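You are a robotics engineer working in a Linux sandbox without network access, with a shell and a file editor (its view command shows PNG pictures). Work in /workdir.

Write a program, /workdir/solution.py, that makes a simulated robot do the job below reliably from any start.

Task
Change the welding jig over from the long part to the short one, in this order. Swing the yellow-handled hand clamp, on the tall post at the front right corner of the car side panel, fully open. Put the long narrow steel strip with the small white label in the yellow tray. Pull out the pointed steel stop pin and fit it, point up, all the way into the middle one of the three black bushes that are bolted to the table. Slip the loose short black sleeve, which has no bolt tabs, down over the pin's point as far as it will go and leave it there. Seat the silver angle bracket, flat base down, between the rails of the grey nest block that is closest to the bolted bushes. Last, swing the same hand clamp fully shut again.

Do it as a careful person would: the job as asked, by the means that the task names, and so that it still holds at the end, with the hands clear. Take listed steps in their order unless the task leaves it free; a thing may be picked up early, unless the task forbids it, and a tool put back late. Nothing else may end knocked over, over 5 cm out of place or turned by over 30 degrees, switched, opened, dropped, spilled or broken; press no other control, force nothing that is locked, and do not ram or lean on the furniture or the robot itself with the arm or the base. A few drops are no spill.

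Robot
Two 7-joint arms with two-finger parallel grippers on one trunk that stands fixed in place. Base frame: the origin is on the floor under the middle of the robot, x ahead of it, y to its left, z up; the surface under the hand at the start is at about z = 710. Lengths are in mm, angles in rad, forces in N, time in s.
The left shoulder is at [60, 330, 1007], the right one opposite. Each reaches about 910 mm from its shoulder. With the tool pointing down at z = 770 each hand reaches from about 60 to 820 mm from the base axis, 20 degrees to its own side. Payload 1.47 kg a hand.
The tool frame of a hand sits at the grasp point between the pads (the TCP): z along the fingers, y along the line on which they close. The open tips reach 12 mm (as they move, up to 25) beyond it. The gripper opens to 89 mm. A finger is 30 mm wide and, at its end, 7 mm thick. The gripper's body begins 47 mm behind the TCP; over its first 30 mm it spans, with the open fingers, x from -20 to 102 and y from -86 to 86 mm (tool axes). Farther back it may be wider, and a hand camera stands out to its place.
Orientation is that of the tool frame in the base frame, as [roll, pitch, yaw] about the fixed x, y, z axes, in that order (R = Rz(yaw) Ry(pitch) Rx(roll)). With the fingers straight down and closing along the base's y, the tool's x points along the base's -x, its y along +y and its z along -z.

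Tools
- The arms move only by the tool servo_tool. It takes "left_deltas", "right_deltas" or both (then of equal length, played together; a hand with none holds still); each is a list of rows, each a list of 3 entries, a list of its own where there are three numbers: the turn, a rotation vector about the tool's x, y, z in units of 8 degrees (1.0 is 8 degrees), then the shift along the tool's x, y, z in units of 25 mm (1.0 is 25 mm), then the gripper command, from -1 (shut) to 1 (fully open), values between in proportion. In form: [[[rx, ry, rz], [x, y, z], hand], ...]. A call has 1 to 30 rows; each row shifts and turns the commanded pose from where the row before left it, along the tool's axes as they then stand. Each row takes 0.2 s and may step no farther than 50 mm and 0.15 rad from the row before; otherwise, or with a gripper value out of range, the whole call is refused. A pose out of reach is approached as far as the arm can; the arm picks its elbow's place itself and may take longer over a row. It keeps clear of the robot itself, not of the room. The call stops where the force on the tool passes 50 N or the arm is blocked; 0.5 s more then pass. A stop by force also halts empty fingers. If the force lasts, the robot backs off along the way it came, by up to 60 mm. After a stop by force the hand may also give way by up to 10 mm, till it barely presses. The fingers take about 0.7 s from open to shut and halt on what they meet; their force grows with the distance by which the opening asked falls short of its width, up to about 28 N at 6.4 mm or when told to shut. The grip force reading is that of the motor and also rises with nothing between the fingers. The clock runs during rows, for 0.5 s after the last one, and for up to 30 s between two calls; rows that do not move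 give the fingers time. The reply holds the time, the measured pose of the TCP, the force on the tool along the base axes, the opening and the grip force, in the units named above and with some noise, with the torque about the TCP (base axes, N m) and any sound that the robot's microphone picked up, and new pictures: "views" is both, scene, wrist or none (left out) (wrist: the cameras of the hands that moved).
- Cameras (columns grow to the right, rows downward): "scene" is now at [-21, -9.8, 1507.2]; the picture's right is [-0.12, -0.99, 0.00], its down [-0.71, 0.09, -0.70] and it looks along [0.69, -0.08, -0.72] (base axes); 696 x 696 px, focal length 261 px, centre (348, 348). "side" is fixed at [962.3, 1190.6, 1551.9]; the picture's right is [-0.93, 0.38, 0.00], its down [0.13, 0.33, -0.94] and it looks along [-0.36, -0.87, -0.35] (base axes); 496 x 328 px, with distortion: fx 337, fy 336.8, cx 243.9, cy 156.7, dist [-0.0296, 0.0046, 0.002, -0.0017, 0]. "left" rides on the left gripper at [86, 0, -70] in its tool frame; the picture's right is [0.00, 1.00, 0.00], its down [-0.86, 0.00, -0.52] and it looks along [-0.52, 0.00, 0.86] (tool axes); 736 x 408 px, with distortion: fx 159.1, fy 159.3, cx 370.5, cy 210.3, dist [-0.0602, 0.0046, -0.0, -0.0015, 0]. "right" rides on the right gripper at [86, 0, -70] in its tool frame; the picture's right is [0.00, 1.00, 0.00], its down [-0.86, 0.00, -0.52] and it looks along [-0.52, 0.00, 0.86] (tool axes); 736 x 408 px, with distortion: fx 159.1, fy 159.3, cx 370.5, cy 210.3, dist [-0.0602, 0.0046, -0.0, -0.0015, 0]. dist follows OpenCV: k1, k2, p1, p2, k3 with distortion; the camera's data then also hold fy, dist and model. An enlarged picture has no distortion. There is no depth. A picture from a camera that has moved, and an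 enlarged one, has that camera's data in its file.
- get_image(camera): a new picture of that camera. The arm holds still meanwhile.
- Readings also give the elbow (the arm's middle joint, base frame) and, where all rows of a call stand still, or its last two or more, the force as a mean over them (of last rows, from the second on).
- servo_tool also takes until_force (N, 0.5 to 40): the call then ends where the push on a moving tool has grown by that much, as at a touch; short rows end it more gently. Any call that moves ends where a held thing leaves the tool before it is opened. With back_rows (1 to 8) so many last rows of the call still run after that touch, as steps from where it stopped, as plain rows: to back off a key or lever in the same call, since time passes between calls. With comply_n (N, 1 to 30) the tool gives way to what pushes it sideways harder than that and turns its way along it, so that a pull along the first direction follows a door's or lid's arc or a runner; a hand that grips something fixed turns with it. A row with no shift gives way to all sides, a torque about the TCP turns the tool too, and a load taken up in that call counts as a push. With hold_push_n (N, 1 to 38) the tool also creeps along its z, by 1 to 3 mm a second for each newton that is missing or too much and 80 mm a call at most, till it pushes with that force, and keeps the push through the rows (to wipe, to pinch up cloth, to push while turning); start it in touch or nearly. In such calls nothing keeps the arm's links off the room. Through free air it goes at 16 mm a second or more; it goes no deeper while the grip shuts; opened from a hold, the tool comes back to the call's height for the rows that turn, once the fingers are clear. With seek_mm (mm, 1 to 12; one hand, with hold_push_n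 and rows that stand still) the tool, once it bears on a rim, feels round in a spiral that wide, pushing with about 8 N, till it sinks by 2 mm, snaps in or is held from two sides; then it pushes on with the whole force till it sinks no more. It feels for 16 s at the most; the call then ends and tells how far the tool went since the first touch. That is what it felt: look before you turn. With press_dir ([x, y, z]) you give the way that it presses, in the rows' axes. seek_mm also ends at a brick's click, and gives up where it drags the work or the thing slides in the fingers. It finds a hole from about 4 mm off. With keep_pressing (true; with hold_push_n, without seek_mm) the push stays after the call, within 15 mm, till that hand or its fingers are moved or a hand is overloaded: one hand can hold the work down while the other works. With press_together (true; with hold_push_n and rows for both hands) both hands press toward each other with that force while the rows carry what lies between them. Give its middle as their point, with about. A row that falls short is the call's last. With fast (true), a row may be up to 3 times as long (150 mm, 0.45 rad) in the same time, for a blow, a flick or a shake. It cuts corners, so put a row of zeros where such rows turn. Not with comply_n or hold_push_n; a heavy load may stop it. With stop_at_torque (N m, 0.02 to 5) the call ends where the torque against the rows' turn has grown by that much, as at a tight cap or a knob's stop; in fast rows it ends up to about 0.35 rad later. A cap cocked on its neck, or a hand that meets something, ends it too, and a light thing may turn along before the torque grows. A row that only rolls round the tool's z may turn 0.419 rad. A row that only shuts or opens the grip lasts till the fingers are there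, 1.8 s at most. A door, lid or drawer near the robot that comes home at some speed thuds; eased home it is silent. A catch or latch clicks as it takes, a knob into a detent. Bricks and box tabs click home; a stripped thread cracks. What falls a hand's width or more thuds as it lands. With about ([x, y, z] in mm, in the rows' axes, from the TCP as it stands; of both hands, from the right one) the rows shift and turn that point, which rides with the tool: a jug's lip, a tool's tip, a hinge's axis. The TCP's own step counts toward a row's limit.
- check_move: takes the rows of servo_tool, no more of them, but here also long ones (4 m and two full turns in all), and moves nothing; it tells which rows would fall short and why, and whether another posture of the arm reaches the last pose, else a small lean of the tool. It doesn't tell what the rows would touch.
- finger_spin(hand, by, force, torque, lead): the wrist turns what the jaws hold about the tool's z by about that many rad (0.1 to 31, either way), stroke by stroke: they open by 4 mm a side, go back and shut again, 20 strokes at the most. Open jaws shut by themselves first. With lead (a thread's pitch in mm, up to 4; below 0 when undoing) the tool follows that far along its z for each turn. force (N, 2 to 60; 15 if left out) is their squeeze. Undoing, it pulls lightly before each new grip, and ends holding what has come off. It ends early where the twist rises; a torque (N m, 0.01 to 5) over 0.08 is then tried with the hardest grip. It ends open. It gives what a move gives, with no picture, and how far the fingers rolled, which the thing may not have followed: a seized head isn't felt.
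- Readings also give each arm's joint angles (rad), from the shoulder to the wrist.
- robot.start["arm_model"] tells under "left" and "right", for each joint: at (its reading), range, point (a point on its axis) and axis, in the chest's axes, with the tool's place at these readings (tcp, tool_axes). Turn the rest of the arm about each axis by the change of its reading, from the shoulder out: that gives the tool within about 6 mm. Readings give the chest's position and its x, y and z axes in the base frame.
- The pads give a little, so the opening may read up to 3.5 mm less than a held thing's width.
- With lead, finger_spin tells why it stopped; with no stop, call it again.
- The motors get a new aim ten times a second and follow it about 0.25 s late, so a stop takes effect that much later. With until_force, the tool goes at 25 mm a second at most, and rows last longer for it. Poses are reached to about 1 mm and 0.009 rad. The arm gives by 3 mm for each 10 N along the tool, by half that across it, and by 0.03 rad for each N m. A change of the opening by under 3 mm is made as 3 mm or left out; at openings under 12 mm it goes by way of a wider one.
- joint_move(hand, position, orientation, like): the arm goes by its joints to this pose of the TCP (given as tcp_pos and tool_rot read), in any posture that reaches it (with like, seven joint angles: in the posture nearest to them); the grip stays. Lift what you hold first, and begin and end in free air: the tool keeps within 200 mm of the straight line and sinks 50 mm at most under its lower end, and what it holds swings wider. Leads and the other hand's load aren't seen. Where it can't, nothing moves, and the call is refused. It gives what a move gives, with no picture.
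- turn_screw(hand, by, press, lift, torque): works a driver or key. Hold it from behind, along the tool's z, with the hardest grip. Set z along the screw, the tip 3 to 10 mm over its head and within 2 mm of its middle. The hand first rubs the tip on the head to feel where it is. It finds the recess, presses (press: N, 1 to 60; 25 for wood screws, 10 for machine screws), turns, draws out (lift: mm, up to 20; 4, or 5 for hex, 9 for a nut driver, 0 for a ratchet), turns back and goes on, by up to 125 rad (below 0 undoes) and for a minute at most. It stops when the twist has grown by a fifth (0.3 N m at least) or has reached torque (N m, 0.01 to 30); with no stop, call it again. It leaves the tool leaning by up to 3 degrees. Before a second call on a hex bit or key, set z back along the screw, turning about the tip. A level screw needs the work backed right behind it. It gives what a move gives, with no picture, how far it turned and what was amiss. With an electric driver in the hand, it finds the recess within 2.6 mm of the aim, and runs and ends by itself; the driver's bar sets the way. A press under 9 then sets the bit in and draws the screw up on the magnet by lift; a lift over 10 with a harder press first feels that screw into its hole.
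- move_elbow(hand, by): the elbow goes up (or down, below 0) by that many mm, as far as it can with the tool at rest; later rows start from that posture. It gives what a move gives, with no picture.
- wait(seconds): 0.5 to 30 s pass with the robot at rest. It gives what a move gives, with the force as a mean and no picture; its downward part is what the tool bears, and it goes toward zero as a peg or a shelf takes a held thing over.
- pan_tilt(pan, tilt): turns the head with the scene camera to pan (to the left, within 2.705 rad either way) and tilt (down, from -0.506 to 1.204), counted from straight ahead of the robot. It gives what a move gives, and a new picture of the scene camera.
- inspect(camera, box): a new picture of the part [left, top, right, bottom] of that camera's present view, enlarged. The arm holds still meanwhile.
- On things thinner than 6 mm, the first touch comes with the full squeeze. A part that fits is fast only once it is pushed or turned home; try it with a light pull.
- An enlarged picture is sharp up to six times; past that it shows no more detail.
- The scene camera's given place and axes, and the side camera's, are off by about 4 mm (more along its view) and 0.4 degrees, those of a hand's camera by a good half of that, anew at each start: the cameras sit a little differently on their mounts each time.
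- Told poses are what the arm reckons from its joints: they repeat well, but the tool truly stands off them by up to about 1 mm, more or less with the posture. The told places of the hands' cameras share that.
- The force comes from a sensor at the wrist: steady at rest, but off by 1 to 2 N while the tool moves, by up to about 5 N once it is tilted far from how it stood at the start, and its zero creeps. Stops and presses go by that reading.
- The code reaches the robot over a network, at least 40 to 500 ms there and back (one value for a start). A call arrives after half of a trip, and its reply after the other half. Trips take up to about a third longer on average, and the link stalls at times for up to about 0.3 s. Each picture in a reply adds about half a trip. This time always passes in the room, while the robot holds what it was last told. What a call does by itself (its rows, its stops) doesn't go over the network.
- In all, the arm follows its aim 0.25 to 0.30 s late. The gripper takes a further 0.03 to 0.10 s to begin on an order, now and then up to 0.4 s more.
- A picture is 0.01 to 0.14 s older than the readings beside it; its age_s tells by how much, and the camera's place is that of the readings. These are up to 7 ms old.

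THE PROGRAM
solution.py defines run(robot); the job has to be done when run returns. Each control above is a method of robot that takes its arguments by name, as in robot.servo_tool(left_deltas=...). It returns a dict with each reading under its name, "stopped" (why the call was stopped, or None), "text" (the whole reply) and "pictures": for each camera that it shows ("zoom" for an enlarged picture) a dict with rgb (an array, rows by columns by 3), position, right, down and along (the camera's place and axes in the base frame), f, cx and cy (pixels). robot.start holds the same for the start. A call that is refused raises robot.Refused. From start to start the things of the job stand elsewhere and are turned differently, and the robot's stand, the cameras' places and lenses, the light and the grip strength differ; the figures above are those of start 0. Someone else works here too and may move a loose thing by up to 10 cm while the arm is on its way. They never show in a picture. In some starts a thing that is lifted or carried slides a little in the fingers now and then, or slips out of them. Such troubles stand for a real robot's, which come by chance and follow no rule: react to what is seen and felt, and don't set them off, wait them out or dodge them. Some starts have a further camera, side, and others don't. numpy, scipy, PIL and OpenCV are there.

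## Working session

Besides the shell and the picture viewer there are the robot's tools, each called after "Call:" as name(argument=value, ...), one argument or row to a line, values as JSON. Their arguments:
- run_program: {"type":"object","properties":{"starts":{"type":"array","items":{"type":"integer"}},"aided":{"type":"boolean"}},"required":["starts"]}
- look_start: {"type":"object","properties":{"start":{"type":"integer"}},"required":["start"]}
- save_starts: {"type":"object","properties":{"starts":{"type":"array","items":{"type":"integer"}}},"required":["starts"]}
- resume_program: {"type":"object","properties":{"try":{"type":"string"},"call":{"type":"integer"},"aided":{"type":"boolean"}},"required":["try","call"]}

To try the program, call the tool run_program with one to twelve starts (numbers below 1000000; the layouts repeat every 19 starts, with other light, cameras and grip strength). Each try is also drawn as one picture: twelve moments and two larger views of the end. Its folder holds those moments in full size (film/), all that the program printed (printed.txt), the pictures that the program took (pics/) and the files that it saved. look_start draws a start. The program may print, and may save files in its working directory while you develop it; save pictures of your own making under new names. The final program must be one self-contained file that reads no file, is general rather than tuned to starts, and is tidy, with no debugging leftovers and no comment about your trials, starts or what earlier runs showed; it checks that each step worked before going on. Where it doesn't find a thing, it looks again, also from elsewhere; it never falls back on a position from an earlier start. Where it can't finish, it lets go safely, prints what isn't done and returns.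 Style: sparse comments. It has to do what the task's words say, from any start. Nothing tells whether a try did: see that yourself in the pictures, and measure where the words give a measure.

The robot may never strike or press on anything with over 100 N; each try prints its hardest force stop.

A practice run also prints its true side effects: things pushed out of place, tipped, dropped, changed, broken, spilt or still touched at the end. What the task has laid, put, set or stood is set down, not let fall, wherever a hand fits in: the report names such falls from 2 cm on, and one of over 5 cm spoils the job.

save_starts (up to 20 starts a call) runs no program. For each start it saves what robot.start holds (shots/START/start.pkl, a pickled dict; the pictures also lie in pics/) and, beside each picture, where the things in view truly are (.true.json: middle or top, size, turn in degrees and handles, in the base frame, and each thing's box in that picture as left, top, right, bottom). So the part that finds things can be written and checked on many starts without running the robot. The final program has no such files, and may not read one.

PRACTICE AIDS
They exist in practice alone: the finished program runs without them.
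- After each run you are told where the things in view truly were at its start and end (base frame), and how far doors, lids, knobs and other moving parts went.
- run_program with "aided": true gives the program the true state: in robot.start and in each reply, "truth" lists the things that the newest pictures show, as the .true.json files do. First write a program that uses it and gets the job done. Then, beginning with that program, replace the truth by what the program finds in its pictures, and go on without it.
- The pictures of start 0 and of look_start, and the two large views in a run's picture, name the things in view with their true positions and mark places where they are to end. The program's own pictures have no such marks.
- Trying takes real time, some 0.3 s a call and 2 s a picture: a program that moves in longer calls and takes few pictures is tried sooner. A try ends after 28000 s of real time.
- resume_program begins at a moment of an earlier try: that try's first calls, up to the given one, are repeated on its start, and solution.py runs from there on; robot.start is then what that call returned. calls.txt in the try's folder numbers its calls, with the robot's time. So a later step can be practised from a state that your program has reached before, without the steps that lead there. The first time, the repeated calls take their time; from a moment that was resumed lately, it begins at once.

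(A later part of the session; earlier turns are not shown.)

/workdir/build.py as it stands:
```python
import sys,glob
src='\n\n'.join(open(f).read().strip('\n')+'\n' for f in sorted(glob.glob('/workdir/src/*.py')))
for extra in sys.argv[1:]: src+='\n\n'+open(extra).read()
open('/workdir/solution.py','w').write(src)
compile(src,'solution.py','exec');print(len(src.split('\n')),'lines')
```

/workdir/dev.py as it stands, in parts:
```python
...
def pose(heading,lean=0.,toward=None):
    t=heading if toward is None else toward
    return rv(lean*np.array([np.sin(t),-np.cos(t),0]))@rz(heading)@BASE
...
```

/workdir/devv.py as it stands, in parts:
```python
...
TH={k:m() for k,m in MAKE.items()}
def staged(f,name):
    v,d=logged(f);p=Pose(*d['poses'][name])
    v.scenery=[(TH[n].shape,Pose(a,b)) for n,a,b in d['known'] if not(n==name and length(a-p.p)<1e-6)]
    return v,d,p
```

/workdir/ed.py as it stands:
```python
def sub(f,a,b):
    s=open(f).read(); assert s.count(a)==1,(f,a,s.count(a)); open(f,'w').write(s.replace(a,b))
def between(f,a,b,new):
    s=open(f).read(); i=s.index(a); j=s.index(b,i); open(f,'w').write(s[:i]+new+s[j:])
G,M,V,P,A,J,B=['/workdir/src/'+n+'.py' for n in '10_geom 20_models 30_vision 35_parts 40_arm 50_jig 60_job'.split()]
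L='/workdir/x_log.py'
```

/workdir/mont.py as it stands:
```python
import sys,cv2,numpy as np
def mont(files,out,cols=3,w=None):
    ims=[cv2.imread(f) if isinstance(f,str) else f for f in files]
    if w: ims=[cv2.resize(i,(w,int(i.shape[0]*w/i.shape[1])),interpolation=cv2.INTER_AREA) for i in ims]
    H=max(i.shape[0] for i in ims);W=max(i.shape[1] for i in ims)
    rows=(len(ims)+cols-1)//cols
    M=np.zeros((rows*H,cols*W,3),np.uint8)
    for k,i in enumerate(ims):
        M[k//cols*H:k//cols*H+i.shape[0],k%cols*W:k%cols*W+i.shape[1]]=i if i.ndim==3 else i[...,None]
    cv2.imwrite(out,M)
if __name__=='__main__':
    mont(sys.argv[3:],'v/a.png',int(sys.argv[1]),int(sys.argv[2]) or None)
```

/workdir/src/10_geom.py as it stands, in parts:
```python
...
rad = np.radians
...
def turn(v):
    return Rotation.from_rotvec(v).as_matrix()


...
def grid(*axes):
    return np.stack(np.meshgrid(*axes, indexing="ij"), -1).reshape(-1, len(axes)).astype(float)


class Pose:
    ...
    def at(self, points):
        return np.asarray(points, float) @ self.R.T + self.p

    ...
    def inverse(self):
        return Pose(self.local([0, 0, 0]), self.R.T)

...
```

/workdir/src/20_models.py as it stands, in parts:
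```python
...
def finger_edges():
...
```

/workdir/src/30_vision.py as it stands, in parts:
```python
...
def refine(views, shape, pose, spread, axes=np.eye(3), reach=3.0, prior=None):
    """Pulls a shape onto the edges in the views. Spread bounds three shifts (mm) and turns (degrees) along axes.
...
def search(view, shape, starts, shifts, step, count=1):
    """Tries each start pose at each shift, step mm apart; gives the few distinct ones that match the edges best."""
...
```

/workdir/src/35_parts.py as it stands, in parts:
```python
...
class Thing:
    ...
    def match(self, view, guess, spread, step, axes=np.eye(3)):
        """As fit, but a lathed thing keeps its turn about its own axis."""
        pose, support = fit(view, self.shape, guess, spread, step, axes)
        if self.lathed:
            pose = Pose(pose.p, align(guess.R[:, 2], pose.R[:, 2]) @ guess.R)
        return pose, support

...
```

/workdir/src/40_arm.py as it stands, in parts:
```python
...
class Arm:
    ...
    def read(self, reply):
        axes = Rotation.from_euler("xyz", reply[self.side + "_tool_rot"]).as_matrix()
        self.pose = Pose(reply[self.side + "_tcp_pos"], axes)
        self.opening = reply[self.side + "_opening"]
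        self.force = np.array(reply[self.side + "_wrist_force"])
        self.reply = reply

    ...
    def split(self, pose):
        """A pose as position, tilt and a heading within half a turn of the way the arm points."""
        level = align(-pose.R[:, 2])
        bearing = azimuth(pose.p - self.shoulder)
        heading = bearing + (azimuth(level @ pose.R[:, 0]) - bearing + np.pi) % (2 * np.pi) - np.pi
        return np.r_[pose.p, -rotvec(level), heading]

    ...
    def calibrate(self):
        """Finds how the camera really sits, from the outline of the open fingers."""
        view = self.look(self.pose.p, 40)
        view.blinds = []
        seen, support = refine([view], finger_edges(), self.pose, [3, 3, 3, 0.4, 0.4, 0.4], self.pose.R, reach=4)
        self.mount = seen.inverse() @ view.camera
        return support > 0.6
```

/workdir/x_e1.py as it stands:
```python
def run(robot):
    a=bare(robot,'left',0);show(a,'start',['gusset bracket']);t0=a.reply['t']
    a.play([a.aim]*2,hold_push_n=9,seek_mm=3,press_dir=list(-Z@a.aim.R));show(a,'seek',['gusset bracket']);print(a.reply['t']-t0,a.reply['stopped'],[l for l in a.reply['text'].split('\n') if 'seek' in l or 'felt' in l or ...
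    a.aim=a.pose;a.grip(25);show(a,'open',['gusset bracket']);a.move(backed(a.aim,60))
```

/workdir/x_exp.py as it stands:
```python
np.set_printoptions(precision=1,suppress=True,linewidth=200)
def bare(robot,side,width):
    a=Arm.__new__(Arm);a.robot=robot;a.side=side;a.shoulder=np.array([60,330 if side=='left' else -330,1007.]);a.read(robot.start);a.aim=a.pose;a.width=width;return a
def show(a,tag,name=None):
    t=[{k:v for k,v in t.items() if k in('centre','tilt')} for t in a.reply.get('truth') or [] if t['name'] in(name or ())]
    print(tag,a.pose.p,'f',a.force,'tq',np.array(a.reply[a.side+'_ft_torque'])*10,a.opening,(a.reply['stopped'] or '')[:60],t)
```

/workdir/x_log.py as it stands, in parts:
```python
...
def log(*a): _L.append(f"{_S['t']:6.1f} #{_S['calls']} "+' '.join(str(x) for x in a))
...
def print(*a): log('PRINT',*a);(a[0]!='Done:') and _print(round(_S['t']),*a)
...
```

```bash
cd /workdir && python3 - <<'E'
from ed import *
between(A,'''        view.blinds = []
''','''        return support > 0.6''','''        view.blinds, edges = [], finger_edges()
        seen = search(view, edges, [self.pose], grid(*[np.arange(-9, 10)] * 3) @ self.pose.R.T, 1)[0][1]
        seen, support = refine([view], edges, seen, [3, 3, 3, 0.4, 0.4, 0.4], self.pose.R, 1.5, self.pose)
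        self.mount = seen.inverse() @ view.camera
''')
sub(A,'return support > 0.6','return support > 0.8')
E
for s in 7 13 1; do echo == $s; sed -n '/Done: slip/,/Done: seat/p' runs/019_start$s/log.txt | cut -c1-200 | grep -v plan; done
```

```text
== 7
 218.5 #108 PRINT Done: slip the sleeve over the pin
 221.8 #110 sight bracket True [0.84] d [0.4 2.2 3. ] [395.3 211.1 712.2] tilt 0.6 yaw -141.4 err [1.2 0.  2.2] tilt 0 yaw -142.0 023_bracket
 225.4 #112 feel 5 False left [1.1 0.2 0. ] f [ 0.2  0.2 -0.2] tq [-0.2  0.5  0.4]
 226.8 #113 feel 5 False left [ 0.8  0.  -0.2] f [ 0.1  0.2 -0.1] tq [-0.3  0.3  0.4]
 228.0 #114 grip left 0 -> 2.8 p [408.6 193.  752.3] f [0.1 0.6 0.1] q [ 0.3  0.2  0.1  2.6 -0.1  0.4  1.1]
 228.0 #115 sight bracket True [0.81] d [-0.5  0.3 -1. ] [394.9 211.4 711.2] tilt 0.4 yaw -141.2 err [0.8 0.4 1.2] tilt 0 yaw -141.0 024_bracket
 230.7 #116 feel 20 False left [ 1.1 -0.2 -0.2] f [ 0.1  0.  -1.8] tq [0.  0.1 0.3]
 235.4 #118 in hand bracket [0.74, 0.72, 0.76] d [-0.4 -0.5  1. ] [-0.2 -0.3  0. ] err [ 0.5 -0.1  0.5] tilt 0 yaw 90.0
 235.4 #118 sight nest True [0.63] d [-0.3  0.7 -0.2] [600.1 290.5 740.1] tilt 0.0 yaw -90.5 err [0.1 0.5 0.1] 025_nest
 238.3 #121 in hand bracket [0.65, 0.7, 0.71] d [ 0.3  0.1 -0.5] [-0.4  0.1  0. ] err [ 0.6 -0.7  1.2] tilt 0 yaw 90.0
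 238.3 #121 sight nest True [0.63] d [0.1 0.  0.2] [600.1 290.5 740.3] tilt 0.0 yaw -90.3 err [0.1 0.5 0.3] 026_nest
 243.5 #125 settle [ 0.2 -0.3 -0.2] [-0.2 -0.2 -0.2]
 245.0 #126 feel 8 True left [  0.4   0.4 -45.9] f [ 0.2  0.5 -0.9] tq [0.2 0.6 0.3]
 247.2 #129 in hand bracket [0.78, 0.79, 0.75] d [-0.1 -0.  -0.1] [-0.1 -0.7  0. ] err [ 0.6 -1.   0.6] tilt 1 yaw 90.0
 247.2 #129 sight nest True [0.67] d [ 0.1 -0.7 -0.2] [600.2 289.9 740.1] tilt 0.0 yaw -90.2 err [ 0.2 -0.1  0.1] 027_nest
 249.2 #131 in hand bracket [0.69, 0.62, 0.71] d [ 0.7  0.6 -1.3] [0.1 0.5 0. ] err [-0.8 -0.9  2.3] tilt 1 yaw 90.0
 249.2 #131 sight nest True [0.69] d [-0.2 -0.2  0.2] [600.  289.6 740.3] tilt 0.0 yaw -90.0 err [ 0.  -0.4  0.3] 028_nest
 251.2 #132 settle [-0.3 -0.1 -0.3] [0.2 0.3 0.2]
 252.6 #133 feel 8 True left [ -0.1   0.  -46.5] f [ 0.3  0.2 -1. ] tq [0.  0.3 0.5]
 254.8 #136 in hand bracket [0.74, 0.76, 0.74] d [-0.1 -0.1  0.1] [0.1 0.1 0.1] err [-0.3 -1.6  2.4] tilt 1 yaw 90.0
 254.8 #136 sight nest True [0.67] d [-0.1  0.7 -0.1] [599.9 290.3 740.2] tilt 0.0 yaw -90.4 err [-0.1  0.3  0.2] 029_nest
 256.7 #138 in hand bracket [0.69, 0.71, 0.69] d [ 0.1  0.  -0.1] [0.1 0.  0.1] err [ 0.1 -1.1  2.4] tilt 1 yaw 90.0
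 256.7 #138 sight nest True [0.64] d [ 0.6 -0.3 -0.2] [600.5 290.1 740.1] tilt 0.0 yaw -90.3 err [0.5 0.1 0.1] 030_nest
 261.9 #142 settle [ 0.2  0.2 -0.3] [-0.1  0.1  0.1]
 263.3 #143 feel 8 True left [ -0.8   0.8 -47.7] f [-0.1  0.1  0.3] tq [-0.2 -0.4  0.3]
 265.5 #146 in hand bracket [0.73, 0.73, 0.76] d [-0.8 -0.6  1.2] [-0.1 -0.6 -0. ] err [-0.  -1.   1.4] tilt 1 yaw 90.0
 265.5 #146 sight nest True [0.67] d [-0.3 -0.3  0.2] [600.1 289.8 740.3] tilt 0.0 yaw -90.1 err [ 0.1 -0.2  0.3] 031_nest
 267.3 #148 in hand bracket [0.66, 0.72, 0.7] d [ 0.1  0.  -0.1] [-0.2 -0.  -0. ] err [-0.1 -0.5  0.5] tilt 0 yaw 90.0
 267.3 #148 sight nest True [0.64] d [ 0.2 -0.3  0.2] [600.4 289.4 740.5] tilt 0.0 yaw -90.0 err [ 0.4 -0.6  0.5] 032_nest
 274.6 #154 settle [-0.5 -0.  -0.3] [-0.2 -0.5 -0.2]
 276.2 #155 feel 8 True left [  0.1   0.1 -44.9] f [ 0.2 -0.2 -1.5] tq [0.4 0.7 0.3]
 278.4 #158 in hand bracket [0.72, 0.75, 0.76] d [ 0.1  0.1 -0.3] [-0.3 -0.3 -0.2] err [ 0.5 -1.2  1.2] tilt 0 yaw 90.0
 278.4 #158 sight nest True [0.67] d [-0.3  0.8 -0.2] [600.  290.2 740.2] tilt 0.0 yaw -90.5 err [0.  0.2 0.2] 033_nest
 280.2 #160 in hand bracket [0.72, 0.72, 0.7] d [ 0. -0.  0.] [-0. -0. -0.] err [-0.  -1.3  1.1] tilt 1 yaw 90.0
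 280.2 #160 sight nest True [0.75] d [-0.3 -0.8  0.2] [599.8 289.5 740.5] tilt 0.0 yaw -89.8 err [-0.2 -0.5  0.5] 034_nest
 284.3 #163 settle [-0.2 -0.2 -0.3] [ 0.   0.  -0.1]
 286.8 #164 feel 8 True left [ -0.4  -0.4 -34.3] f [ 0.1 -0.1  0.1] tq [0.2 0.6 0.4]
 287.9 #165 grip left 25 -> 24.8 p [575.1 290.8 782.4] f [ 0.   0.  -0.1] q [-0.1  0.4  0.1  2.1 -0.   0.6 -1.5]
 291.8 #169 sight bracket True [0.76, 0.75] d [-0.2  0.1  1. ] [600.  289.9 742.9] tilt 0.6 yaw 90.2 err [-0.2 -0.9  2.9] tilt 0 yaw 90.0 035_bracket
 291.8 #169 PRINT Done: seat the bracket in the nest
== 13
 198.7 #100 PRINT Done: slip the sleeve over the pin
 202.2 #102 sight bracket True [0.7, 0.57] d [ 1.9 -2.1  2.7] [417.  120.4 714. ] tilt 2.0 yaw 95.6 err [-0.6 -2.2  4. ] tilt 0 yaw 96.0 022_bracket
 206.0 #104 feel 5 False left [ 0.6 -0.2  0.5] f [0.  0.2 0. ] tq [-0.4 -0.1  0. ]
 207.3 #105 feel 5 False left [ 0.6 -0.4  0.5] f [ 0.  -0.2  0. ] tq [ 0.2 -0.1  0. ]
 208.5 #106 grip left 0 -> 2.8 p [392.2 119.4 752.6] f [-0.1 -0.4  0.5] q [-0.1  0.2  0.6  2.5 -0.4  0.4 -0.6]
 208.5 #107 sight bracket True [0.83] d [-0.3  1.9 -2.6] [416.6 122.3 711.4] tilt 2.1 yaw 95.5 err [-0.1 -0.6  0.3] tilt 1 yaw 96.0 023_bracket
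 211.0 #108 feel 20 False left [0.5 0.4 0.3] f [-0.1  0.  -1.4] tq [-0.1  0.1 -0.3]
 213.7 #110 in hand bracket [0.73, 0.7, 0.72] d [ 1.   0.2 -1.6] [0.1 0.5 0. ] err [ 0.5 -1.5  2.9] tilt 1 yaw 91.0
 213.7 #110 sight nest True [0.63] d [-1.1  0.8 -0.4] [550.5 340.2 740.2] tilt 0.0 yaw -89.9 err [0.5 0.2 0.2] 024_nest
 215.5 #112 in hand bracket [0.72, 0.71, 0.74] d [-0.  -0.   0.1] [-0.  0.  0.] err [-0.5 -1.7  2.7] tilt 1 yaw 90.0
 215.5 #112 sight nest True [0.62] d [-0.  -0.7  0.1] [550.5 339.5 740.4] tilt 0.0 yaw -89.8 err [ 0.5 -0.5  0.4] 025_nest
 222.5 #118 settle [ 0.9 -0.4  0.6] [-0.   0.2 -0.1]
 223.7 #119 feel 8 True left [  0.7  -0.6 -47. ] f [-0.2 -0.3 -0.1] tq [0.7 0.1 0. ]
 225.8 #122 in hand bracket [0.79, 0.79, 0.75] d [ 0.  -0.  -0.1] [ 0. -0.  0.] err [-0.4 -1.1  1.6] tilt 1 yaw 90.0
 225.8 #122 sight nest True [0.65] d [-0.7 -0.4 -0.2] [549.8 339.1 740.2] tilt 0.0 yaw -89.9 err [-0.2 -0.9  0.2] 026_nest
 227.6 #124 in hand bracket [0.68, 0.66, 0.7] d [-0.1  0.   0.1] [ 0. -0.  0.] err [-0.2 -1.5  2.8] tilt 1 yaw 90.0
 227.6 #124 sight nest True [0.63] d [ 0.7  0.9 -0. ] [550.5 340.  740.2] tilt 0.0 yaw -90.0 err [0.5 0.  0.2] 027_nest
 229.4 #125 settle [ 0.3 -0.  -0.3] [ 0.4  0.2 -0.2]
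 230.7 #126 feel 8 True left [  0.1  -0.  -46.4] f [ 0.   0.2 -0.3] tq [0.9 0.3 0.1]
 232.8 #129 in hand bracket [0.77, 0.77, 0.73] d [ 0.  -0.1 -0.1] [-0.  -0.3  0. ] err [ 0.1 -1.6  2.4] tilt 1 yaw 90.0
 232.8 #129 sight nest True [0.67] d [-0.5 -0.7  0.3] [550.  339.3 740.5] tilt 0.0 yaw -90.2 err [ 0.  -0.7  0.5] 028_nest
 234.5 #131 in hand bracket [0.73, 0.7, 0.7] d [-1.  -0.7  1.7] [-0.1 -0.8 -0. ] err [ 0.3 -0.3  1. ] tilt 1 yaw 90.0
 234.5 #131 sight nest True [0.58] d [ 0.8  1.4 -0.5] [550.8 340.7 740. ] tilt 0.0 yaw -89.9 err [ 0.8  0.7 -0. ] 029_nest
 241.5 #137 settle [-0.4  0.2 -0.1] [ 0.  -0.2  0.3]
 244.0 #138 feel 8 True left [  0.5   0.1 -33.9] f [-0.4  0.2  0.3] tq [-0.3  0.  -0.2]
 245.0 #139 grip left 25 -> 24.8 p [527.6 339.8 782.9] f [ 0.1  0.2 -0.1] q [-0.5  0.3  0.5  2.2 -0.2  0.6 -1.4]
 247.7 #142 sight bracket True [0.7, 0.71] d [-1.2 -2.   3.4] [550.2 338.3 744.1] tilt 1.4 yaw 89.9 err [-0.9 -2.3  4.1] tilt 0 yaw 90.0 030_bracket
 254.3 #144 sight bracket True [0.79, 0.72] d [ 0.7  4.  -1.1] [550.9 342.2 743.1] tilt 1.1 yaw 90.2 err [-0.3  0.9  3.1] tilt 0 yaw 90.0 031_bracket
 259.3 #147 feel 5 False left [0.4 0.2 0.3] f [-0.3  0.   0.2] tq [ 0.1 -0.4  0. ]
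 260.5 #148 feel 5 False left [0.  0.4 0.3] f [ 0.1  0.3 -0.1] tq [-0.4  0.   0. ]
 261.8 #149 grip left 0 -> 3.2 p [527.3 340.8 782.4] f [-0.5 -0.5  0.1] q [-0.3  0.3  0.2  2.3 -0.2  0.6  1.7]
 261.8 #150 sight bracket True [0.81] d [-0.2 -0.8 -0.9] [550.6 341.5 742.2] tilt 0.8 yaw 90.7 err [-0.5  0.2  2.2] tilt 0 yaw 90.0 032_bracket
 264.3 #151 feel 20 False left [ 0.   0.2 -0.3] f [ 0.   0.  -1.7] tq [-0.1  0.1 -0.1]
 265.4 #153 in hand bracket [0.74, 0.61, 0.73] d [-0.6  0.3  0.9] [ 0.  -0.5  0. ] err [0.5 0.1 1.8] tilt 1 yaw 90.0
 265.4 #153 sight nest True [0.7] d [-0.7 -0.3  0.9] [550.1 340.4 740.8] tilt 0.0 yaw -89.4 err [0.1 0.4 0.8] 033_nest
 267.2 #155 in hand bracket [0.67, 0.57, 0.67] d [ 0.1 -0.  -0.1] [-0.   0.1  0. ] err [-0.1  0.5  1. ] tilt 1 yaw 91.0
 267.2 #155 sight nest True [0.76] d [0.3 0.1 0.3] [550.4 340.5 741.2] tilt 0.0 yaw -90.0 err [0.4 0.5 1.2] 034_nest
 273.2 #160 settle [ 0.1  0.2 -0.7] [-0.1 -0.3 -0.3]
 275.8 #161 feel 8 True left [ -0.4   0.7 -32.8] f [-0.5  0.2  0.3] tq [-0.2 -0.4  0. ]
 276.9 #162 grip left 25 -> 24.8 p [526.4 340.4 782.6] f [0.  0.1 0. ] q [-0.2  0.3  0.2  2.3 -0.2  0.6  1.7]
 279.6 #165 sight bracket True [0.72, 0.73] d [ 0.2 -0.2 -0.6] [551.2 340.2 740.8] tilt 2.7 yaw 90.7 err [ 0.8 -0.6  0.8] tilt 0 yaw 90.0 035_bracket
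 279.6 #165 PRINT Done: seat the bracket in the nest
== 1
 188.0 #101 PRINT Done: slip the sleeve over the pin
 191.6 #103 sight bracket True [0.88] d [1.  2.4 0.9] [427.5 169.8 710.8] tilt 0.9 yaw 79.1 err [0.4 1.1 0.8] tilt 0 yaw 79.0 023_bracket
 194.9 #105 feel 5 False left [ 0.9 -0.1 -0.1] f [ 0.1 -0.2  0.1] tq [0.2 0.1 0. ]
 196.1 #106 feel 5 False left [ 1.3  0.3 -0.4] f [ 0.3 -0.3  0.2] tq [ 0.4  0.3 -0.1]
 197.3 #107 grip left 0 -> 2.9 p [403.3 174.6 750.7] f [ 0.1 -0.3  0.3] q [-0.2  0.2  0.6  2.6 -0.2  0.4 -1.2]
 197.3 #108 sight bracket True [0.81] d [-1.7  0.2  1.2] [425.8 170.  712. ] tilt 1.4 yaw 78.9 err [-0.2  1.5  2. ] tilt 0 yaw 78.0 024_bracket
 199.7 #109 feel 20 False left [1.2 0.6 0.1] f [ 0.4 -0.5 -1.6] tq [ 0.7  0.7 -0.1]
 202.2 #111 in hand bracket [0.79, 0.79, 0.78] d [-1.3 -0.2  2. ] [-0. -1.  0.] err [-0.8  3.1 -0.3] tilt 2 yaw 90.0
 202.2 #111 sight nest True [0.69] d [-1.4 -0.6 -0.2] [549.6 342.8 739.6] tilt 0.0 yaw -89.8 err [-0.4  2.8 -0.4] 025_nest
 204.8 #114 in hand bracket [0.79, 0.78, 0.79] d [-0.1 -0.1  0.1] [-0.1 -0.1  0. ] err [-0.7  3.3 -1.2] tilt 1 yaw 89.0
 204.8 #114 sight nest True [0.74] d [-0.2 -0.3  0.1] [549.4 342.5 739.8] tilt 0.0 yaw -89.4 err [-0.6  2.5 -0.2] 026_nest
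 206.4 #115 settle [0.2 0.1 1. ] [0.3 0.1 0.2]
 208.1 #116 feel 8 True left [ -1.6  -0.7 -43.6] f [-0.6  0.3  1.7] tq [ 0.1 -0.3  0.1]
 211.0 #120 in hand bracket [0.8, 0.8, 0.8] d [ 0.   0.  -0.1] [0. 0. 0.] err [-0.8  3.8 -0.7] tilt 1 yaw 90.0
 211.0 #120 sight nest True [0.71] d [-0.1 -0.   0. ] [549.3 342.5 739.8] tilt 0.0 yaw -89.4 err [-0.7  2.5 -0.2] 027_nest
 212.6 #122 in hand bracket [0.81, 0.81, 0.82] d [ 0.5  0.4 -0.8] [0.1 0.5 0. ] err [-0.6  2.3  0.1] tilt 1 yaw 90.0
 212.6 #122 sight nest True [0.78] d [-0.1 -0.1 -0. ] [549.2 342.4 739.8] tilt 0.0 yaw -89.2 err [-0.8  2.4 -0.2] 028_nest
 218.1 #127 settle [-0.2 -0.1  0.3] [-0.1 -0.  -0.1]
 220.4 #128 feel 8 True left [ -1.   -0.4 -34. ] f [ 0.2 -0.2 -0.5] tq [-0.1  0.8 -0.1]
 221.4 #129 grip left 25 -> 24.8 p [526.1 340.8 780.5] f [ 0.4 -0.3  0.1] q [-0.5  0.3  0.4  2.3 -0.2  0.6 -1.4]
 224.0 #132 sight bracket True [0.87] d [ 0.5 -1.1  0.5] [550.4 341.4 740.7] tilt 1.0 yaw 90.6 err [-0.8  1.7  0.7] tilt 0 yaw 90.0 029_bracket
 224.0 #132 PRINT Done: seat the bracket in the nest
```

```bash
cd /workdir && cat > t14.py <<'E'
from devv import *
import re
B=TH['bracket'];out=[]
for run in sorted(glob.glob('runs/01[689]_*')):
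    if 'start16' in run: continue
    try: L=open(run+'/log.txt').read().split('\n')
    except: continue
    for l in L:
        m=re.search(r'sight bracket True .* err \[(.*?)\] tilt (\d+) yaw (\S+) (\d+_bracket)',l)
        if not m or int(m[2])>1: continue
        v,d,p=staged(f'{run}/{m[4]}.pkl','bracket')
        err=np.array(m[1].split(),float);true=p.at(B.centre)-err
        floor=true[2]-18
        if min(abs(floor-710),abs(floor-740))>1.2: continue
        z=710 if floor<725 else 740
        g=Pose(np.r_[true[:2],z+18]-turn(rad(float(m[3]))*Z)@B.centre,turn(rad(float(m[3]))*Z))
        a,sa=B.match(v,g,[8,8,3,2,2,8],2.6);b,sb=B.match(v,g,[8,8,.1,.3,.3,8],2.6)
        T=v.blinds[0][1].R
        ea,eb=(a.p-g.p)@T,(b.p-g.p)@T;out.append(np.r_[ea,sa,eb,sb,d['open']<10])
        print(run[5:],m[4],round(d['open']),ea,round(sa,2),'|',eb,round(sb,2))
out=np.array(out);np.set_printoptions(precision=2)
for k in 0,1:
    o=out[out[:,-1]==k];print(o.mean(0),o.std(0),sep='\n')
E
python3 t14.py | tail -70
```

```text
016_start8 029_bracket 3 [ 0.1 -0.5 -0.1] 0.85 | [ 0.  -0.6 -0. ] 0.84
016_start8 032_bracket 25 [-3.  -0.5  1.4] 0.68 | [-1.5 -0.1  0. ] 0.68
016_start9 023_bracket 25 [ 0.9  0.2 -0.9] 0.84 | [ 0.4  0.  -0.1] 0.83
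016_start9 024_bracket 3 [ 1.3 -0.2 -1.2] 0.77 | [ 0.5 -0.5 -0.1] 0.79
016_start9 027_bracket 25 [ 0.2  0.3 -2.1] 0.84 | [-0.8 -0.  -0.1] 0.79
018_start10 020_bracket 25 [ 0.9 -0.1 -2.1] 0.74 | [-0.1  0.4 -0.1] 0.72
018_start10 021_bracket 3 [ 0.1  1.  -0.2] 0.71 | [-0.   1.1 -0. ] 0.71
018_start10 026_bracket 25 [ 0.6 -0.2 -1. ] 0.88 | [ 0.1 -0.3 -0.1] 0.87
018_start13 019_bracket 24 [ 2.4  0.3 -3.5] 0.68 | [ 0.6 -0.1 -0.1] 0.67
018_start13 020_bracket 25 [ 1.4 -0.2 -2.3] 0.65 | [ 0.2  0.1 -0.1] 0.66
018_start13 021_bracket 25 [ 1.3  0.5 -2.5] 0.72 | [0.1 0.1 0. ] 0.72
018_start13 022_bracket 3 [ 0.3 -0.8 -0.2] 0.79 | [ 0.1 -0.8 -0. ] 0.78
018_start13 024_bracket 25 [ 2.   0.8 -2. ] 0.84 | [ 1.1  0.6 -0.1] 0.79
018_start13 025_bracket 25 [ 1.7  1.1 -1.8] 0.82 | [ 0.8  0.8 -0.1] 0.78
018_start13 026_bracket 3 [ 0.5  0.4 -0.5] 0.75 | [ 0.2  0.2 -0. ] 0.74
018_start13 031_bracket 25 [ 0.6  0.4 -1.5] 0.7 | [-0.2  0.2 -0.1] 0.72
018_start14 023_bracket 24 [ 1.   0.9 -0.2] 0.77 | [ 0.9  0.9 -0. ] 0.77
018_start14 024_bracket 3 [ 1.4 -0.1 -1.2] 0.82 | [ 0.3  0.2 -0. ] 0.82
018_start14 027_bracket 25 [ 0.9 -1.1 -1.5] 0.86 | [ 0.1 -0.9 -0.1] 0.84
018_start15 020_bracket 25 [ 1.   0.9 -1. ] 0.77 | [ 0.4  0.9 -0.1] 0.76
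018_start15 021_bracket 3 [0.  0.6 0. ] 0.73 | [ 0.1  0.6 -0. ] 0.74
018_start15 030_bracket 25 [ 0.6  0.9 -1.1] 0.82 | [ 0.2  0.7 -0.1] 0.84
018_start2 020_bracket 24 [ 0.2  0.2 -0.7] 0.81 | [-0.2  0.1 -0.1] 0.8
018_start2 021_bracket 3 [-0.8 -0.6  0.2] 0.74 | [-0.7 -0.6  0. ] 0.74
018_start2 032_bracket 25 [ 0.7  0.1 -1.9] 0.71 | [-0.2 -0.2 -0.1] 0.75
018_start4 020_bracket 25 [ 1.6  0.5 -1.6] 0.83 | [ 0.8  0.2 -0.1] 0.79
018_start4 021_bracket 3 [ 0.5 -0.4 -0.3] 0.73 | [ 0.2 -0.5 -0. ] 0.74
018_start4 024_bracket 25 [-0.2  0.   0.8] 0.82 | [0.1 0.1 0.1] 0.82
018_start6 020_bracket 24 [ 0.2  0.6 -0.7] 0.84 | [-0.1  0.5 -0.1] 0.84
018_start6 021_bracket 3 [ 0.2  0.3 -0.3] 0.86 | [ 0.   0.1 -0. ] 0.84
018_start6 022_bracket 25 [ 0.4  0.9 -1. ] 0.85 | [-0.1  0.8 -0.1] 0.81
018_start6 023_bracket 3 [ 0.3  0.2 -0.4] 0.87 | [ 0.1  0.2 -0.1] 0.86
018_start6 026_bracket 25 [ 0.2  0.4 -0.3] 0.74 | [ 0.1  0.3 -0.1] 0.77
018_start7 022_bracket 24 [ 0.9  1.1 -2.1] 0.84 | [-0.1  0.8 -0.1] 0.77
018_start7 023_bracket 3 [-0.2  0.9 -0.1] 0.71 | [-0.3  0.9  0. ] 0.74
018_start7 024_bracket 25 [ 0.  -0.2  0.4] 0.75 | [ 0.2 -0.  -0. ] 0.74
018_start7 025_bracket 25 [ 0.3 -0.2 -0.8] 0.81 | [-0.  -0.2 -0.1] 0.8
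018_start7 026_bracket 3 [ 1.1  0.4 -1.3] 0.72 | [ 0.1  0.3 -0.1] 0.69
018_start7 037_bracket 25 [ 1.5  0.8 -2.2] 0.82 | [ 0.6  0.3 -0.1] 0.76
018_start7 038_bracket 25 [ 1.2  0.4 -2.5] 0.82 | [ 0.  -0.  -0.1] 0.75
018_start7 039_bracket 3 [ 0.5 -0.1 -1.2] 0.8 | [-0.3 -0.3 -0.2] 0.8
018_start7 042_bracket 25 [ 0.9  0.  -1.4] 0.77 | [ 0.4 -0.2 -0.1] 0.74
019_start0 021_bracket 25 [-0.3  1.3 -0.7] 0.83 | [-0.6  1.8 -0.1] 0.86
019_start0 022_bracket 3 [-0.5  2.  -0.1] 0.83 | [-0.8  1.8  0.1] 0.79
019_start0 025_bracket 25 [ 0.7  1.4 -0.2] 0.78 | [ 0.6  1.3 -0. ] 0.79
019_start1 023_bracket 25 [-1.  -0.3 -0.6] 0.89 | [-1.3 -0.3 -0. ] 0.9
019_start1 024_bracket 3 [-3.5 -0.1  0.8] 0.81 | [-2.9  0.1  0. ] 0.79
019_start1 029_bracket 25 [-3.1 -0.   2.7] 0.78 | [-1.7  0.6 -0. ] 0.86
019_start11 025_bracket 24 [ 0.2 -1.1 -0.4] 0.78 | [-0.  -0.8 -0. ] 0.76
019_start11 026_bracket 3 [ 0.8 -1.6 -0.7] 0.79 | [ 0.4 -1.7 -0.1] 0.78
019_start11 031_bracket 25 [ 0.8 -0.4 -1.4] 0.71 | [ 0.1 -0.4 -0.1] 0.74
019_start13 022_bracket 24 [ 2.5  0.4 -4.1] 0.7 | [ 0.4 -0.2 -0.1] 0.67
019_start13 023_bracket 3 [ 0.9 -0.4 -1.5] 0.82 | [-0.3 -0.8 -0. ] 0.73
019_start13 030_bracket 25 [ 1.8  0.6 -2.3] 0.69 | [ 0.7  0.1 -0.1] 0.74
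019_start13 031_bracket 25 [ 0.7  0.1 -2.1] 0.77 | [-0.4  0.2 -0.1] 0.74
019_start13 032_bracket 3 [-5.6 -1.5  3.5] 0.42 | [-4.5 -0.5 -0.1] 0.58
019_start13 035_bracket 25 [ 1.6  0.9 -2.1] 0.82 | [ 0.3  0.9 -0.1] 0.79
019_start17 021_bracket 24 [ 0.9 -0.  -1.1] 0.89 | [ 0.4 -0.2 -0.1] 0.89
019_start17 022_bracket 3 [ 0.2 -0.3  0.1] 0.85 | [ 0.3 -0.3 -0. ] 0.83
019_start17 027_bracket 25 [ 0.2  0.3 -1.1] 0.82 | [-0.3  0.2 -0.1] 0.83
019_start2 023_bracket 25 [ 0.7 -0.1 -1.1] 0.78 | [ 0.2 -0.4 -0. ] 0.81
019_start2 024_bracket 3 [-0.2 -1.1  0.4] 0.72 | [ 0.1 -0.9  0. ] 0.7
019_start2 027_bracket 25 [-0.4  1.1  1. ] 0.7 | [ 0.7  1.3 -0. ] 0.76
019_start7 023_bracket 25 [ 1.1  0.9 -2.3] 0.84 | [ 0.1  0.4 -0.1] 0.76
019_start7 024_bracket 3 [ 0.1 -0.1 -0.2] 0.77 | [ 0.1 -0.1 -0. ] 0.76
019_start7 035_bracket 25 [ 0.4 -0.5 -1.2] 0.79 | [-0.1 -0.6 -0.1] 0.8
[ 0.52  0.26 -1.12  0.8   0.01  0.18 -0.07  0.79  0.  ]
[1.01 0.7  1.19 0.06 0.57 0.67 0.04 0.06 0.  ]
[-0.01 -0.11 -0.27  0.77 -0.26 -0.08 -0.03  0.76  1.  ]
[1.44 0.75 0.94 0.09 1.06 0.71 0.06 0.06 0.  ]
```

```bash
cd /workdir && python3 build.py x_exp.py x_e1.py; grep -n "feel 8 True" runs/019_start7/log.txt runs/019_start13/log.txt runs/019_start1/log.txt runs/019_start17/log.txt | cut -c1-120; sed -n '124,130p' runs/019_start7/calls.txt;  sed -n '117,121p' runs/019_start13/calls.txt
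```

```text
1396 lines
runs/019_start7/log.txt:33: 112.8 #46 feel 8 True left [  0.2   0.6 -35.5] f [ 0.4 -0.1  0.4] tq [-0.2  0.5  0.2]
runs/019_start7/log.txt:53: 153.3 #72 feel 8 True left [ -0.7  -0.6 -34.2] f [ 0.  -1.2 -0.3] tq [1.1 0.2 0.1]
runs/019_start7/log.txt:79: 214.6 #104 feel 8 True left [ -0.7   0.5 -33.6] f [-0.1  0.3 -1.8] tq [-0.1  0.4  0.3]
runs/019_start7/log.txt:95: 245.0 #126 feel 8 True left [  0.4   0.4 -45.9] f [ 0.2  0.5 -0.9] tq [0.2 0.6 0.3]
runs/019_start7/log.txt:101: 252.6 #133 feel 8 True left [ -0.1   0.  -46.5] f [ 0.3  0.2 -1. ] tq [0.  0.3 0.5]
runs/019_start7/log.txt:107: 263.3 #143 feel 8 True left [ -0.8   0.8 -47.7] f [-0.1  0.1  0.3] tq [-0.2 -0.4  0.3]
runs/019_start7/log.txt:113: 276.2 #155 feel 8 True left [  0.1   0.1 -44.9] f [ 0.2 -0.2 -1.5] tq [0.4 0.7 0.3]
runs/019_start7/log.txt:119: 286.8 #164 feel 8 True left [ -0.4  -0.4 -34.3] f [ 0.1 -0.1  0.1] tq [0.2 0.6 0.4]
runs/019_start13/log.txt:33: 114.7 #48 feel 8 True left [ -0.    0.6 -36.1] f [-0.4 -0.3  0.4] tq [-0.4 -0.2 -0.2]
runs/019_start13/log.txt:53: 159.2 #76 feel 8 True left [  0.7  -0.8 -34.1] f [ 0.  -0.1 -0.3] tq [0.  0.5 0. ]
runs/019_start13/log.txt:68: 194.9 #96 feel 8 True left [ -1.2   0.8 -33.6] f [ 0.9 -0.3 -1.8] tq [-0.1 -0.2  0. ]
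runs/019_start13/log.txt:84: 223.7 #119 feel 8 True left [  0.7  -0.6 -47. ] f [-0.2 -0.3 -0.1] tq [0.7 0.1 0. ]
runs/019_start13/log.txt:90: 230.7 #126 feel 8 True left [  0.1  -0.  -46.4] f [ 0.   0.2 -0.3] tq [0.9 0.3 0.1]
runs/019_start13/log.txt:96: 244.0 #138 feel 8 True left [  0.5   0.1 -33.9] f [-0.4  0.2  0.3] tq [-0.3  0.  -0.2]
runs/019_start13/log.txt:111: 275.8 #161 feel 8 True left [ -0.4   0.7 -32.8] f [-0.5  0.2  0.3] tq [-0.2 -0.4  0. ]
runs/019_start1/log.txt:33: 108.2 #47 feel 8 True left [  1.2   0.3 -32.6] f [0.2 0.  0.8] tq [1.  0.2 0. ]
runs/019_start1/log.txt:53: 149.5 #75 feel 8 True left [  0.2  -0.1 -33.6] f [-0.7 -0.4  0.3] tq [ 0.8 -0.3 -0.1]
runs/019_start1/log.txt:70: 184.2 #97 feel 8 True left [ -0.9   0.1 -32.4] f [-0.3  0.1 -0.2] tq [0.4 0.1 0. ]
runs/019_start1/log.txt:86: 208.1 #116 feel 8 True left [ -1.6  -0.7 -43.6] f [-0.6  0.3  1.7] tq [ 0.1 -0.3  0.1]
runs/019_start1/log.txt:92: 220.4 #128 feel 8 True left [ -1.   -0.4 -34. ] f [ 0.2 -0.2 -0.5] tq [-0.1  0.8 -0.1]
runs/019_start17/log.txt:33: 115.9 #47 feel 8 True left [ -0.1   0.4 -35.1] f [-0.1 -0.5  0.2] tq [ 0.3 -0.1  0. ]
runs/019_start17/log.txt:51: 156.8 #70 feel 8 True left [ -0.3  -0.5 -33.9] f [-0.5 -0.3  0.2] tq [-0.7 -0.2  0. ]
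runs/019_start17/log.txt:66: 195.7 #92 feel 8 True left [  0.5  -0.3 -33.3] f [-0.1  0.1 -1.8] tq [0.2 0.2 0.1]
runs/019_start17/log.txt:82: 227.6 #115 feel 8 True left [ -1.3   0.4 -43.7] f [-0.4  0.1  0.3] tq [-0.8  0.2  0. ]
runs/019_start17/log.txt:88: 241.5 #127 feel 8 True left [  0.1  -0.1 -33.1] f [-0.2  0.3  0.5] tq [-0.8  0.2  0.1]
124 242.4 s servo_tool
125 243.5 s servo_tool
126 245.0 s servo_tool
127 246.1 s servo_tool
128 247.2 s servo_tool
129 247.4 s inspect
130 249.2 s servo_tool
117 221.4 s servo_tool
118 222.5 s servo_tool
119 223.7 s servo_tool
120 224.8 s servo_tool
121 225.8 s servo_tool
```

Call:
resume_program(
  try="019_start7",
  call=133,
  aided=true,
)

```text
start 7: the program ran to its end; ended at 274 s after 4 calls; force stops 0; side effects: none; picture: runs/020_start7/film.png
truly, at the start (base frame, mm): front right hand clamp middle [823.0, -118.0, 1195.0], turned to -0.0 degrees (shut 0.0, open 75.0); test coupon middle [605.0, 273.0, 760.0], turned -90.0 degrees; pin tray middle [316.0, -104.0, 727.0], turned -8.0 degrees; locating pin middle [580.0, -330.0, 750.0], turned -90.0 degrees; middle pin bush top [580.0, 50.0, 710.0], turned -90.0 degrees; spare bush middle [378.0, 109.0, 725.0], turned -70.0 degrees; gusset bracket middle [394.0, 211.0, 728.0], turned -142.0 degrees; right bracket nest top [600.0, 290.0, 740.0], turned -90.0 degrees
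truly, at the end (base frame, mm): front right hand clamp middle [751.0, -125.0, 1250.0], turned to 75.0 degrees (shut 0.0, open 75.0); test coupon middle [316.0, -104.0, 726.0], turned -128.0 degrees; pin tray middle [316.0, -104.0, 727.0], turned -8.0 degrees; locating pin middle [580.0, 50.0, 750.0], turned -60.0 degrees; middle pin bush top [580.0, 50.0, 710.0], turned -90.0 degrees; spare bush middle [580.0, 50.0, 789.0], turned -44.0 degrees; gusset bracket middle [600.0, 290.0, 764.0], turned 92.0 degrees; right bracket nest top [600.0, 290.0, 740.0], turned -90.0 degrees
truly, parts that move: front right hand clamp turns from 0 (shut) to 75 (open) degrees: -0 at the start, -0 to 75 on the way, 75 at the end
start [577.1 290.8 793.8] f [ 0.3  0.2 -1. ] tq [0.  0.3 0.5] 2.8 stopped in row 4 (left hand): the force on the tool changed  [{'centre': [601.0, 291.0, 770.0], 'tilt': 1}]
seek [575.8 289.4 789. ] f [-3.5  3.6  7.6] tq [ 1.8 -2.  -6.6] 3.6  [{'centre': [601.0, 290.0, 767.0], 'tilt': 6}]
17.299999999999983 None ['the left tool went since the first touch: [-2.4, -1.3, -3.7]']
open [575.7 289.5 789.4] f [ 0.2  0.  -0.2] tq [0.2 0.3 0.3] 24.8  [{'centre': [600.0, 290.0, 764.0], 'tilt': 15}]
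```

Call:
resume_program(
  try="019_start13",
  call=119,
  aided=true,
)

```text
start 13: the program crashed; ended at 230 s after 1 calls; force stops 0; side effects: bracket is still touched; picture: runs/021_start13/film.png
truly, at the start (base frame, mm): front right hand clamp middle [773.0, -68.0, 1195.0], turned to -0.0 degrees (shut 0.0, open 75.0); test coupon middle [555.0, 323.0, 760.0], turned -90.0 degrees; pin tray middle [387.0, -288.0, 727.0], turned 179.0 degrees; locating pin middle [530.0, -280.0, 750.0], turned -90.0 degrees; middle pin bush top [530.0, 100.0, 710.0], turned -90.0 degrees; spare bush middle [396.0, 39.0, 725.0], turned -54.0 degrees; gusset bracket middle [417.0, 123.0, 728.0], turned 96.0 degrees; right bracket nest top [550.0, 340.0, 740.0], turned -90.0 degrees
truly, at the end (base frame, mm): front right hand clamp middle [701.0, -75.0, 1250.0], turned to 74.9 degrees (shut 0.0, open 75.0); test coupon middle [387.0, -289.0, 726.0], turned 119.0 degrees; pin tray middle [387.0, -288.0, 727.0], turned 179.0 degrees; locating pin middle [529.0, 100.0, 750.0], turned -48.0 degrees; middle pin bush top [530.0, 100.0, 710.0], turned -90.0 degrees; spare bush middle [530.0, 100.0, 789.0], turned -30.0 degrees; gusset bracket middle [551.0, 339.0, 758.0], turned 90.0 degrees; right bracket nest top [550.0, 340.0, 740.0], turned -90.0 degrees
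truly, parts that move: front right hand clamp turns from 0 (shut) to 75 (open) degrees: -0 at the start, -0 to 74.9 on the way, 74.9 at the end
start [527.2 339.3 793.8] f [-0.2 -0.3 -0.1] tq [0.7 0.1 0. ] 2.8 stopped in row 3 (left hand): the force on the tool changed  [{'centre': [551.0, 341.0, 769.0], 'tilt': 2}]
Traceback (most recent call last):
  File "solution.py", line 1394, in run
    a.play([a.aim]*2,hold_push_n=9,seek_mm=3,press_dir=list(-Z@a.aim.R));show(a,'seek',['gusset bracket']);print(a.reply['t']-t0,a.reply['stopped'],[l for l in a.reply['text'].split('\n') if 'seek' in l or 'felt' in l or 'touch' in l])
    ~~~~~~^^^^^^^^^^^^^^^^^^^^^^^^^^^^^^^^^^^^^^^^^^^^^^^^^^^^^^^^^^^^^^
  File "solution.py", line 741, in play
    self.slipped |= "left the tool" in reply["stopped"]
    ^^^^^^^^^^^^
AttributeError: 'Arm' object has no attribute 'slipped'
```

Call:
resume_program(
  try="019_start16",
  call=147,
  aided=true,
)

```text
start 16: the program ran to its end; ended at 314 s after 4 calls; force stops 0; side effects: none; picture: runs/022_start16/film.png
truly, at the start (base frame, mm): front right hand clamp middle [773.0, -68.0, 1195.0], turned to -0.0 degrees (shut 0.0, open 75.0); test coupon middle [555.0, 323.0, 760.0], turned -90.0 degrees; pin tray middle [312.0, -274.0, 727.0], turned -84.0 degrees; locating pin middle [530.0, -280.0, 750.0], turned -90.0 degrees; middle pin bush top [530.0, 100.0, 710.0], turned -90.0 degrees; spare bush middle [366.0, -17.0, 725.0], turned 151.0 degrees; gusset bracket middle [366.0, 199.0, 728.0], turned -144.0 degrees; right bracket nest top [550.0, 340.0, 740.0], turned -90.0 degrees
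truly, at the end (base frame, mm): front right hand clamp middle [701.0, -75.0, 1250.0], turned to 75.0 degrees (shut 0.0, open 75.0); test coupon middle [314.0, -277.0, 726.0], turned 156.0 degrees; pin tray middle [312.0, -274.0, 727.0], turned -84.0 degrees; locating pin middle [530.0, 101.0, 750.0], turned -39.0 degrees; middle pin bush top [530.0, 100.0, 710.0], turned -90.0 degrees; spare bush middle [529.0, 101.0, 789.0], turned -156.0 degrees; gusset bracket middle [552.0, 339.0, 764.0], turned 90.0 degrees; right bracket nest top [550.0, 340.0, 740.0], turned -90.0 degrees
truly, parts that move: front right hand clamp turns from 0 (shut) to 75 (open) degrees: -0 at the start, -0 to 75 on the way, 75 at the end
start [527.  337.2 796.1] f [-1.   0.3  1.8] tq [-0.6 -0.8  0. ] 2.9 stopped in row 3 (left hand): the force on the tool changed  [{'centre': [551.0, 341.0, 770.0], 'tilt': 2}]
seek [526.5 335.4 790.2] f [4.  8.9 5.5] tq [ 2.2 -4.   1.9] 3.3  [{'centre': [553.0, 339.0, 767.0], 'tilt': 8}]
17.5 None ['the left tool went since the first touch: [-1.2, -1.6, -5.4]']
open [526.2 335.8 791.3] f [ 0.3 -0.4  0.4] tq [0.7 0.6 0.1] 24.9  [{'centre': [552.0, 339.0, 764.0], 'tilt': 16}]
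```

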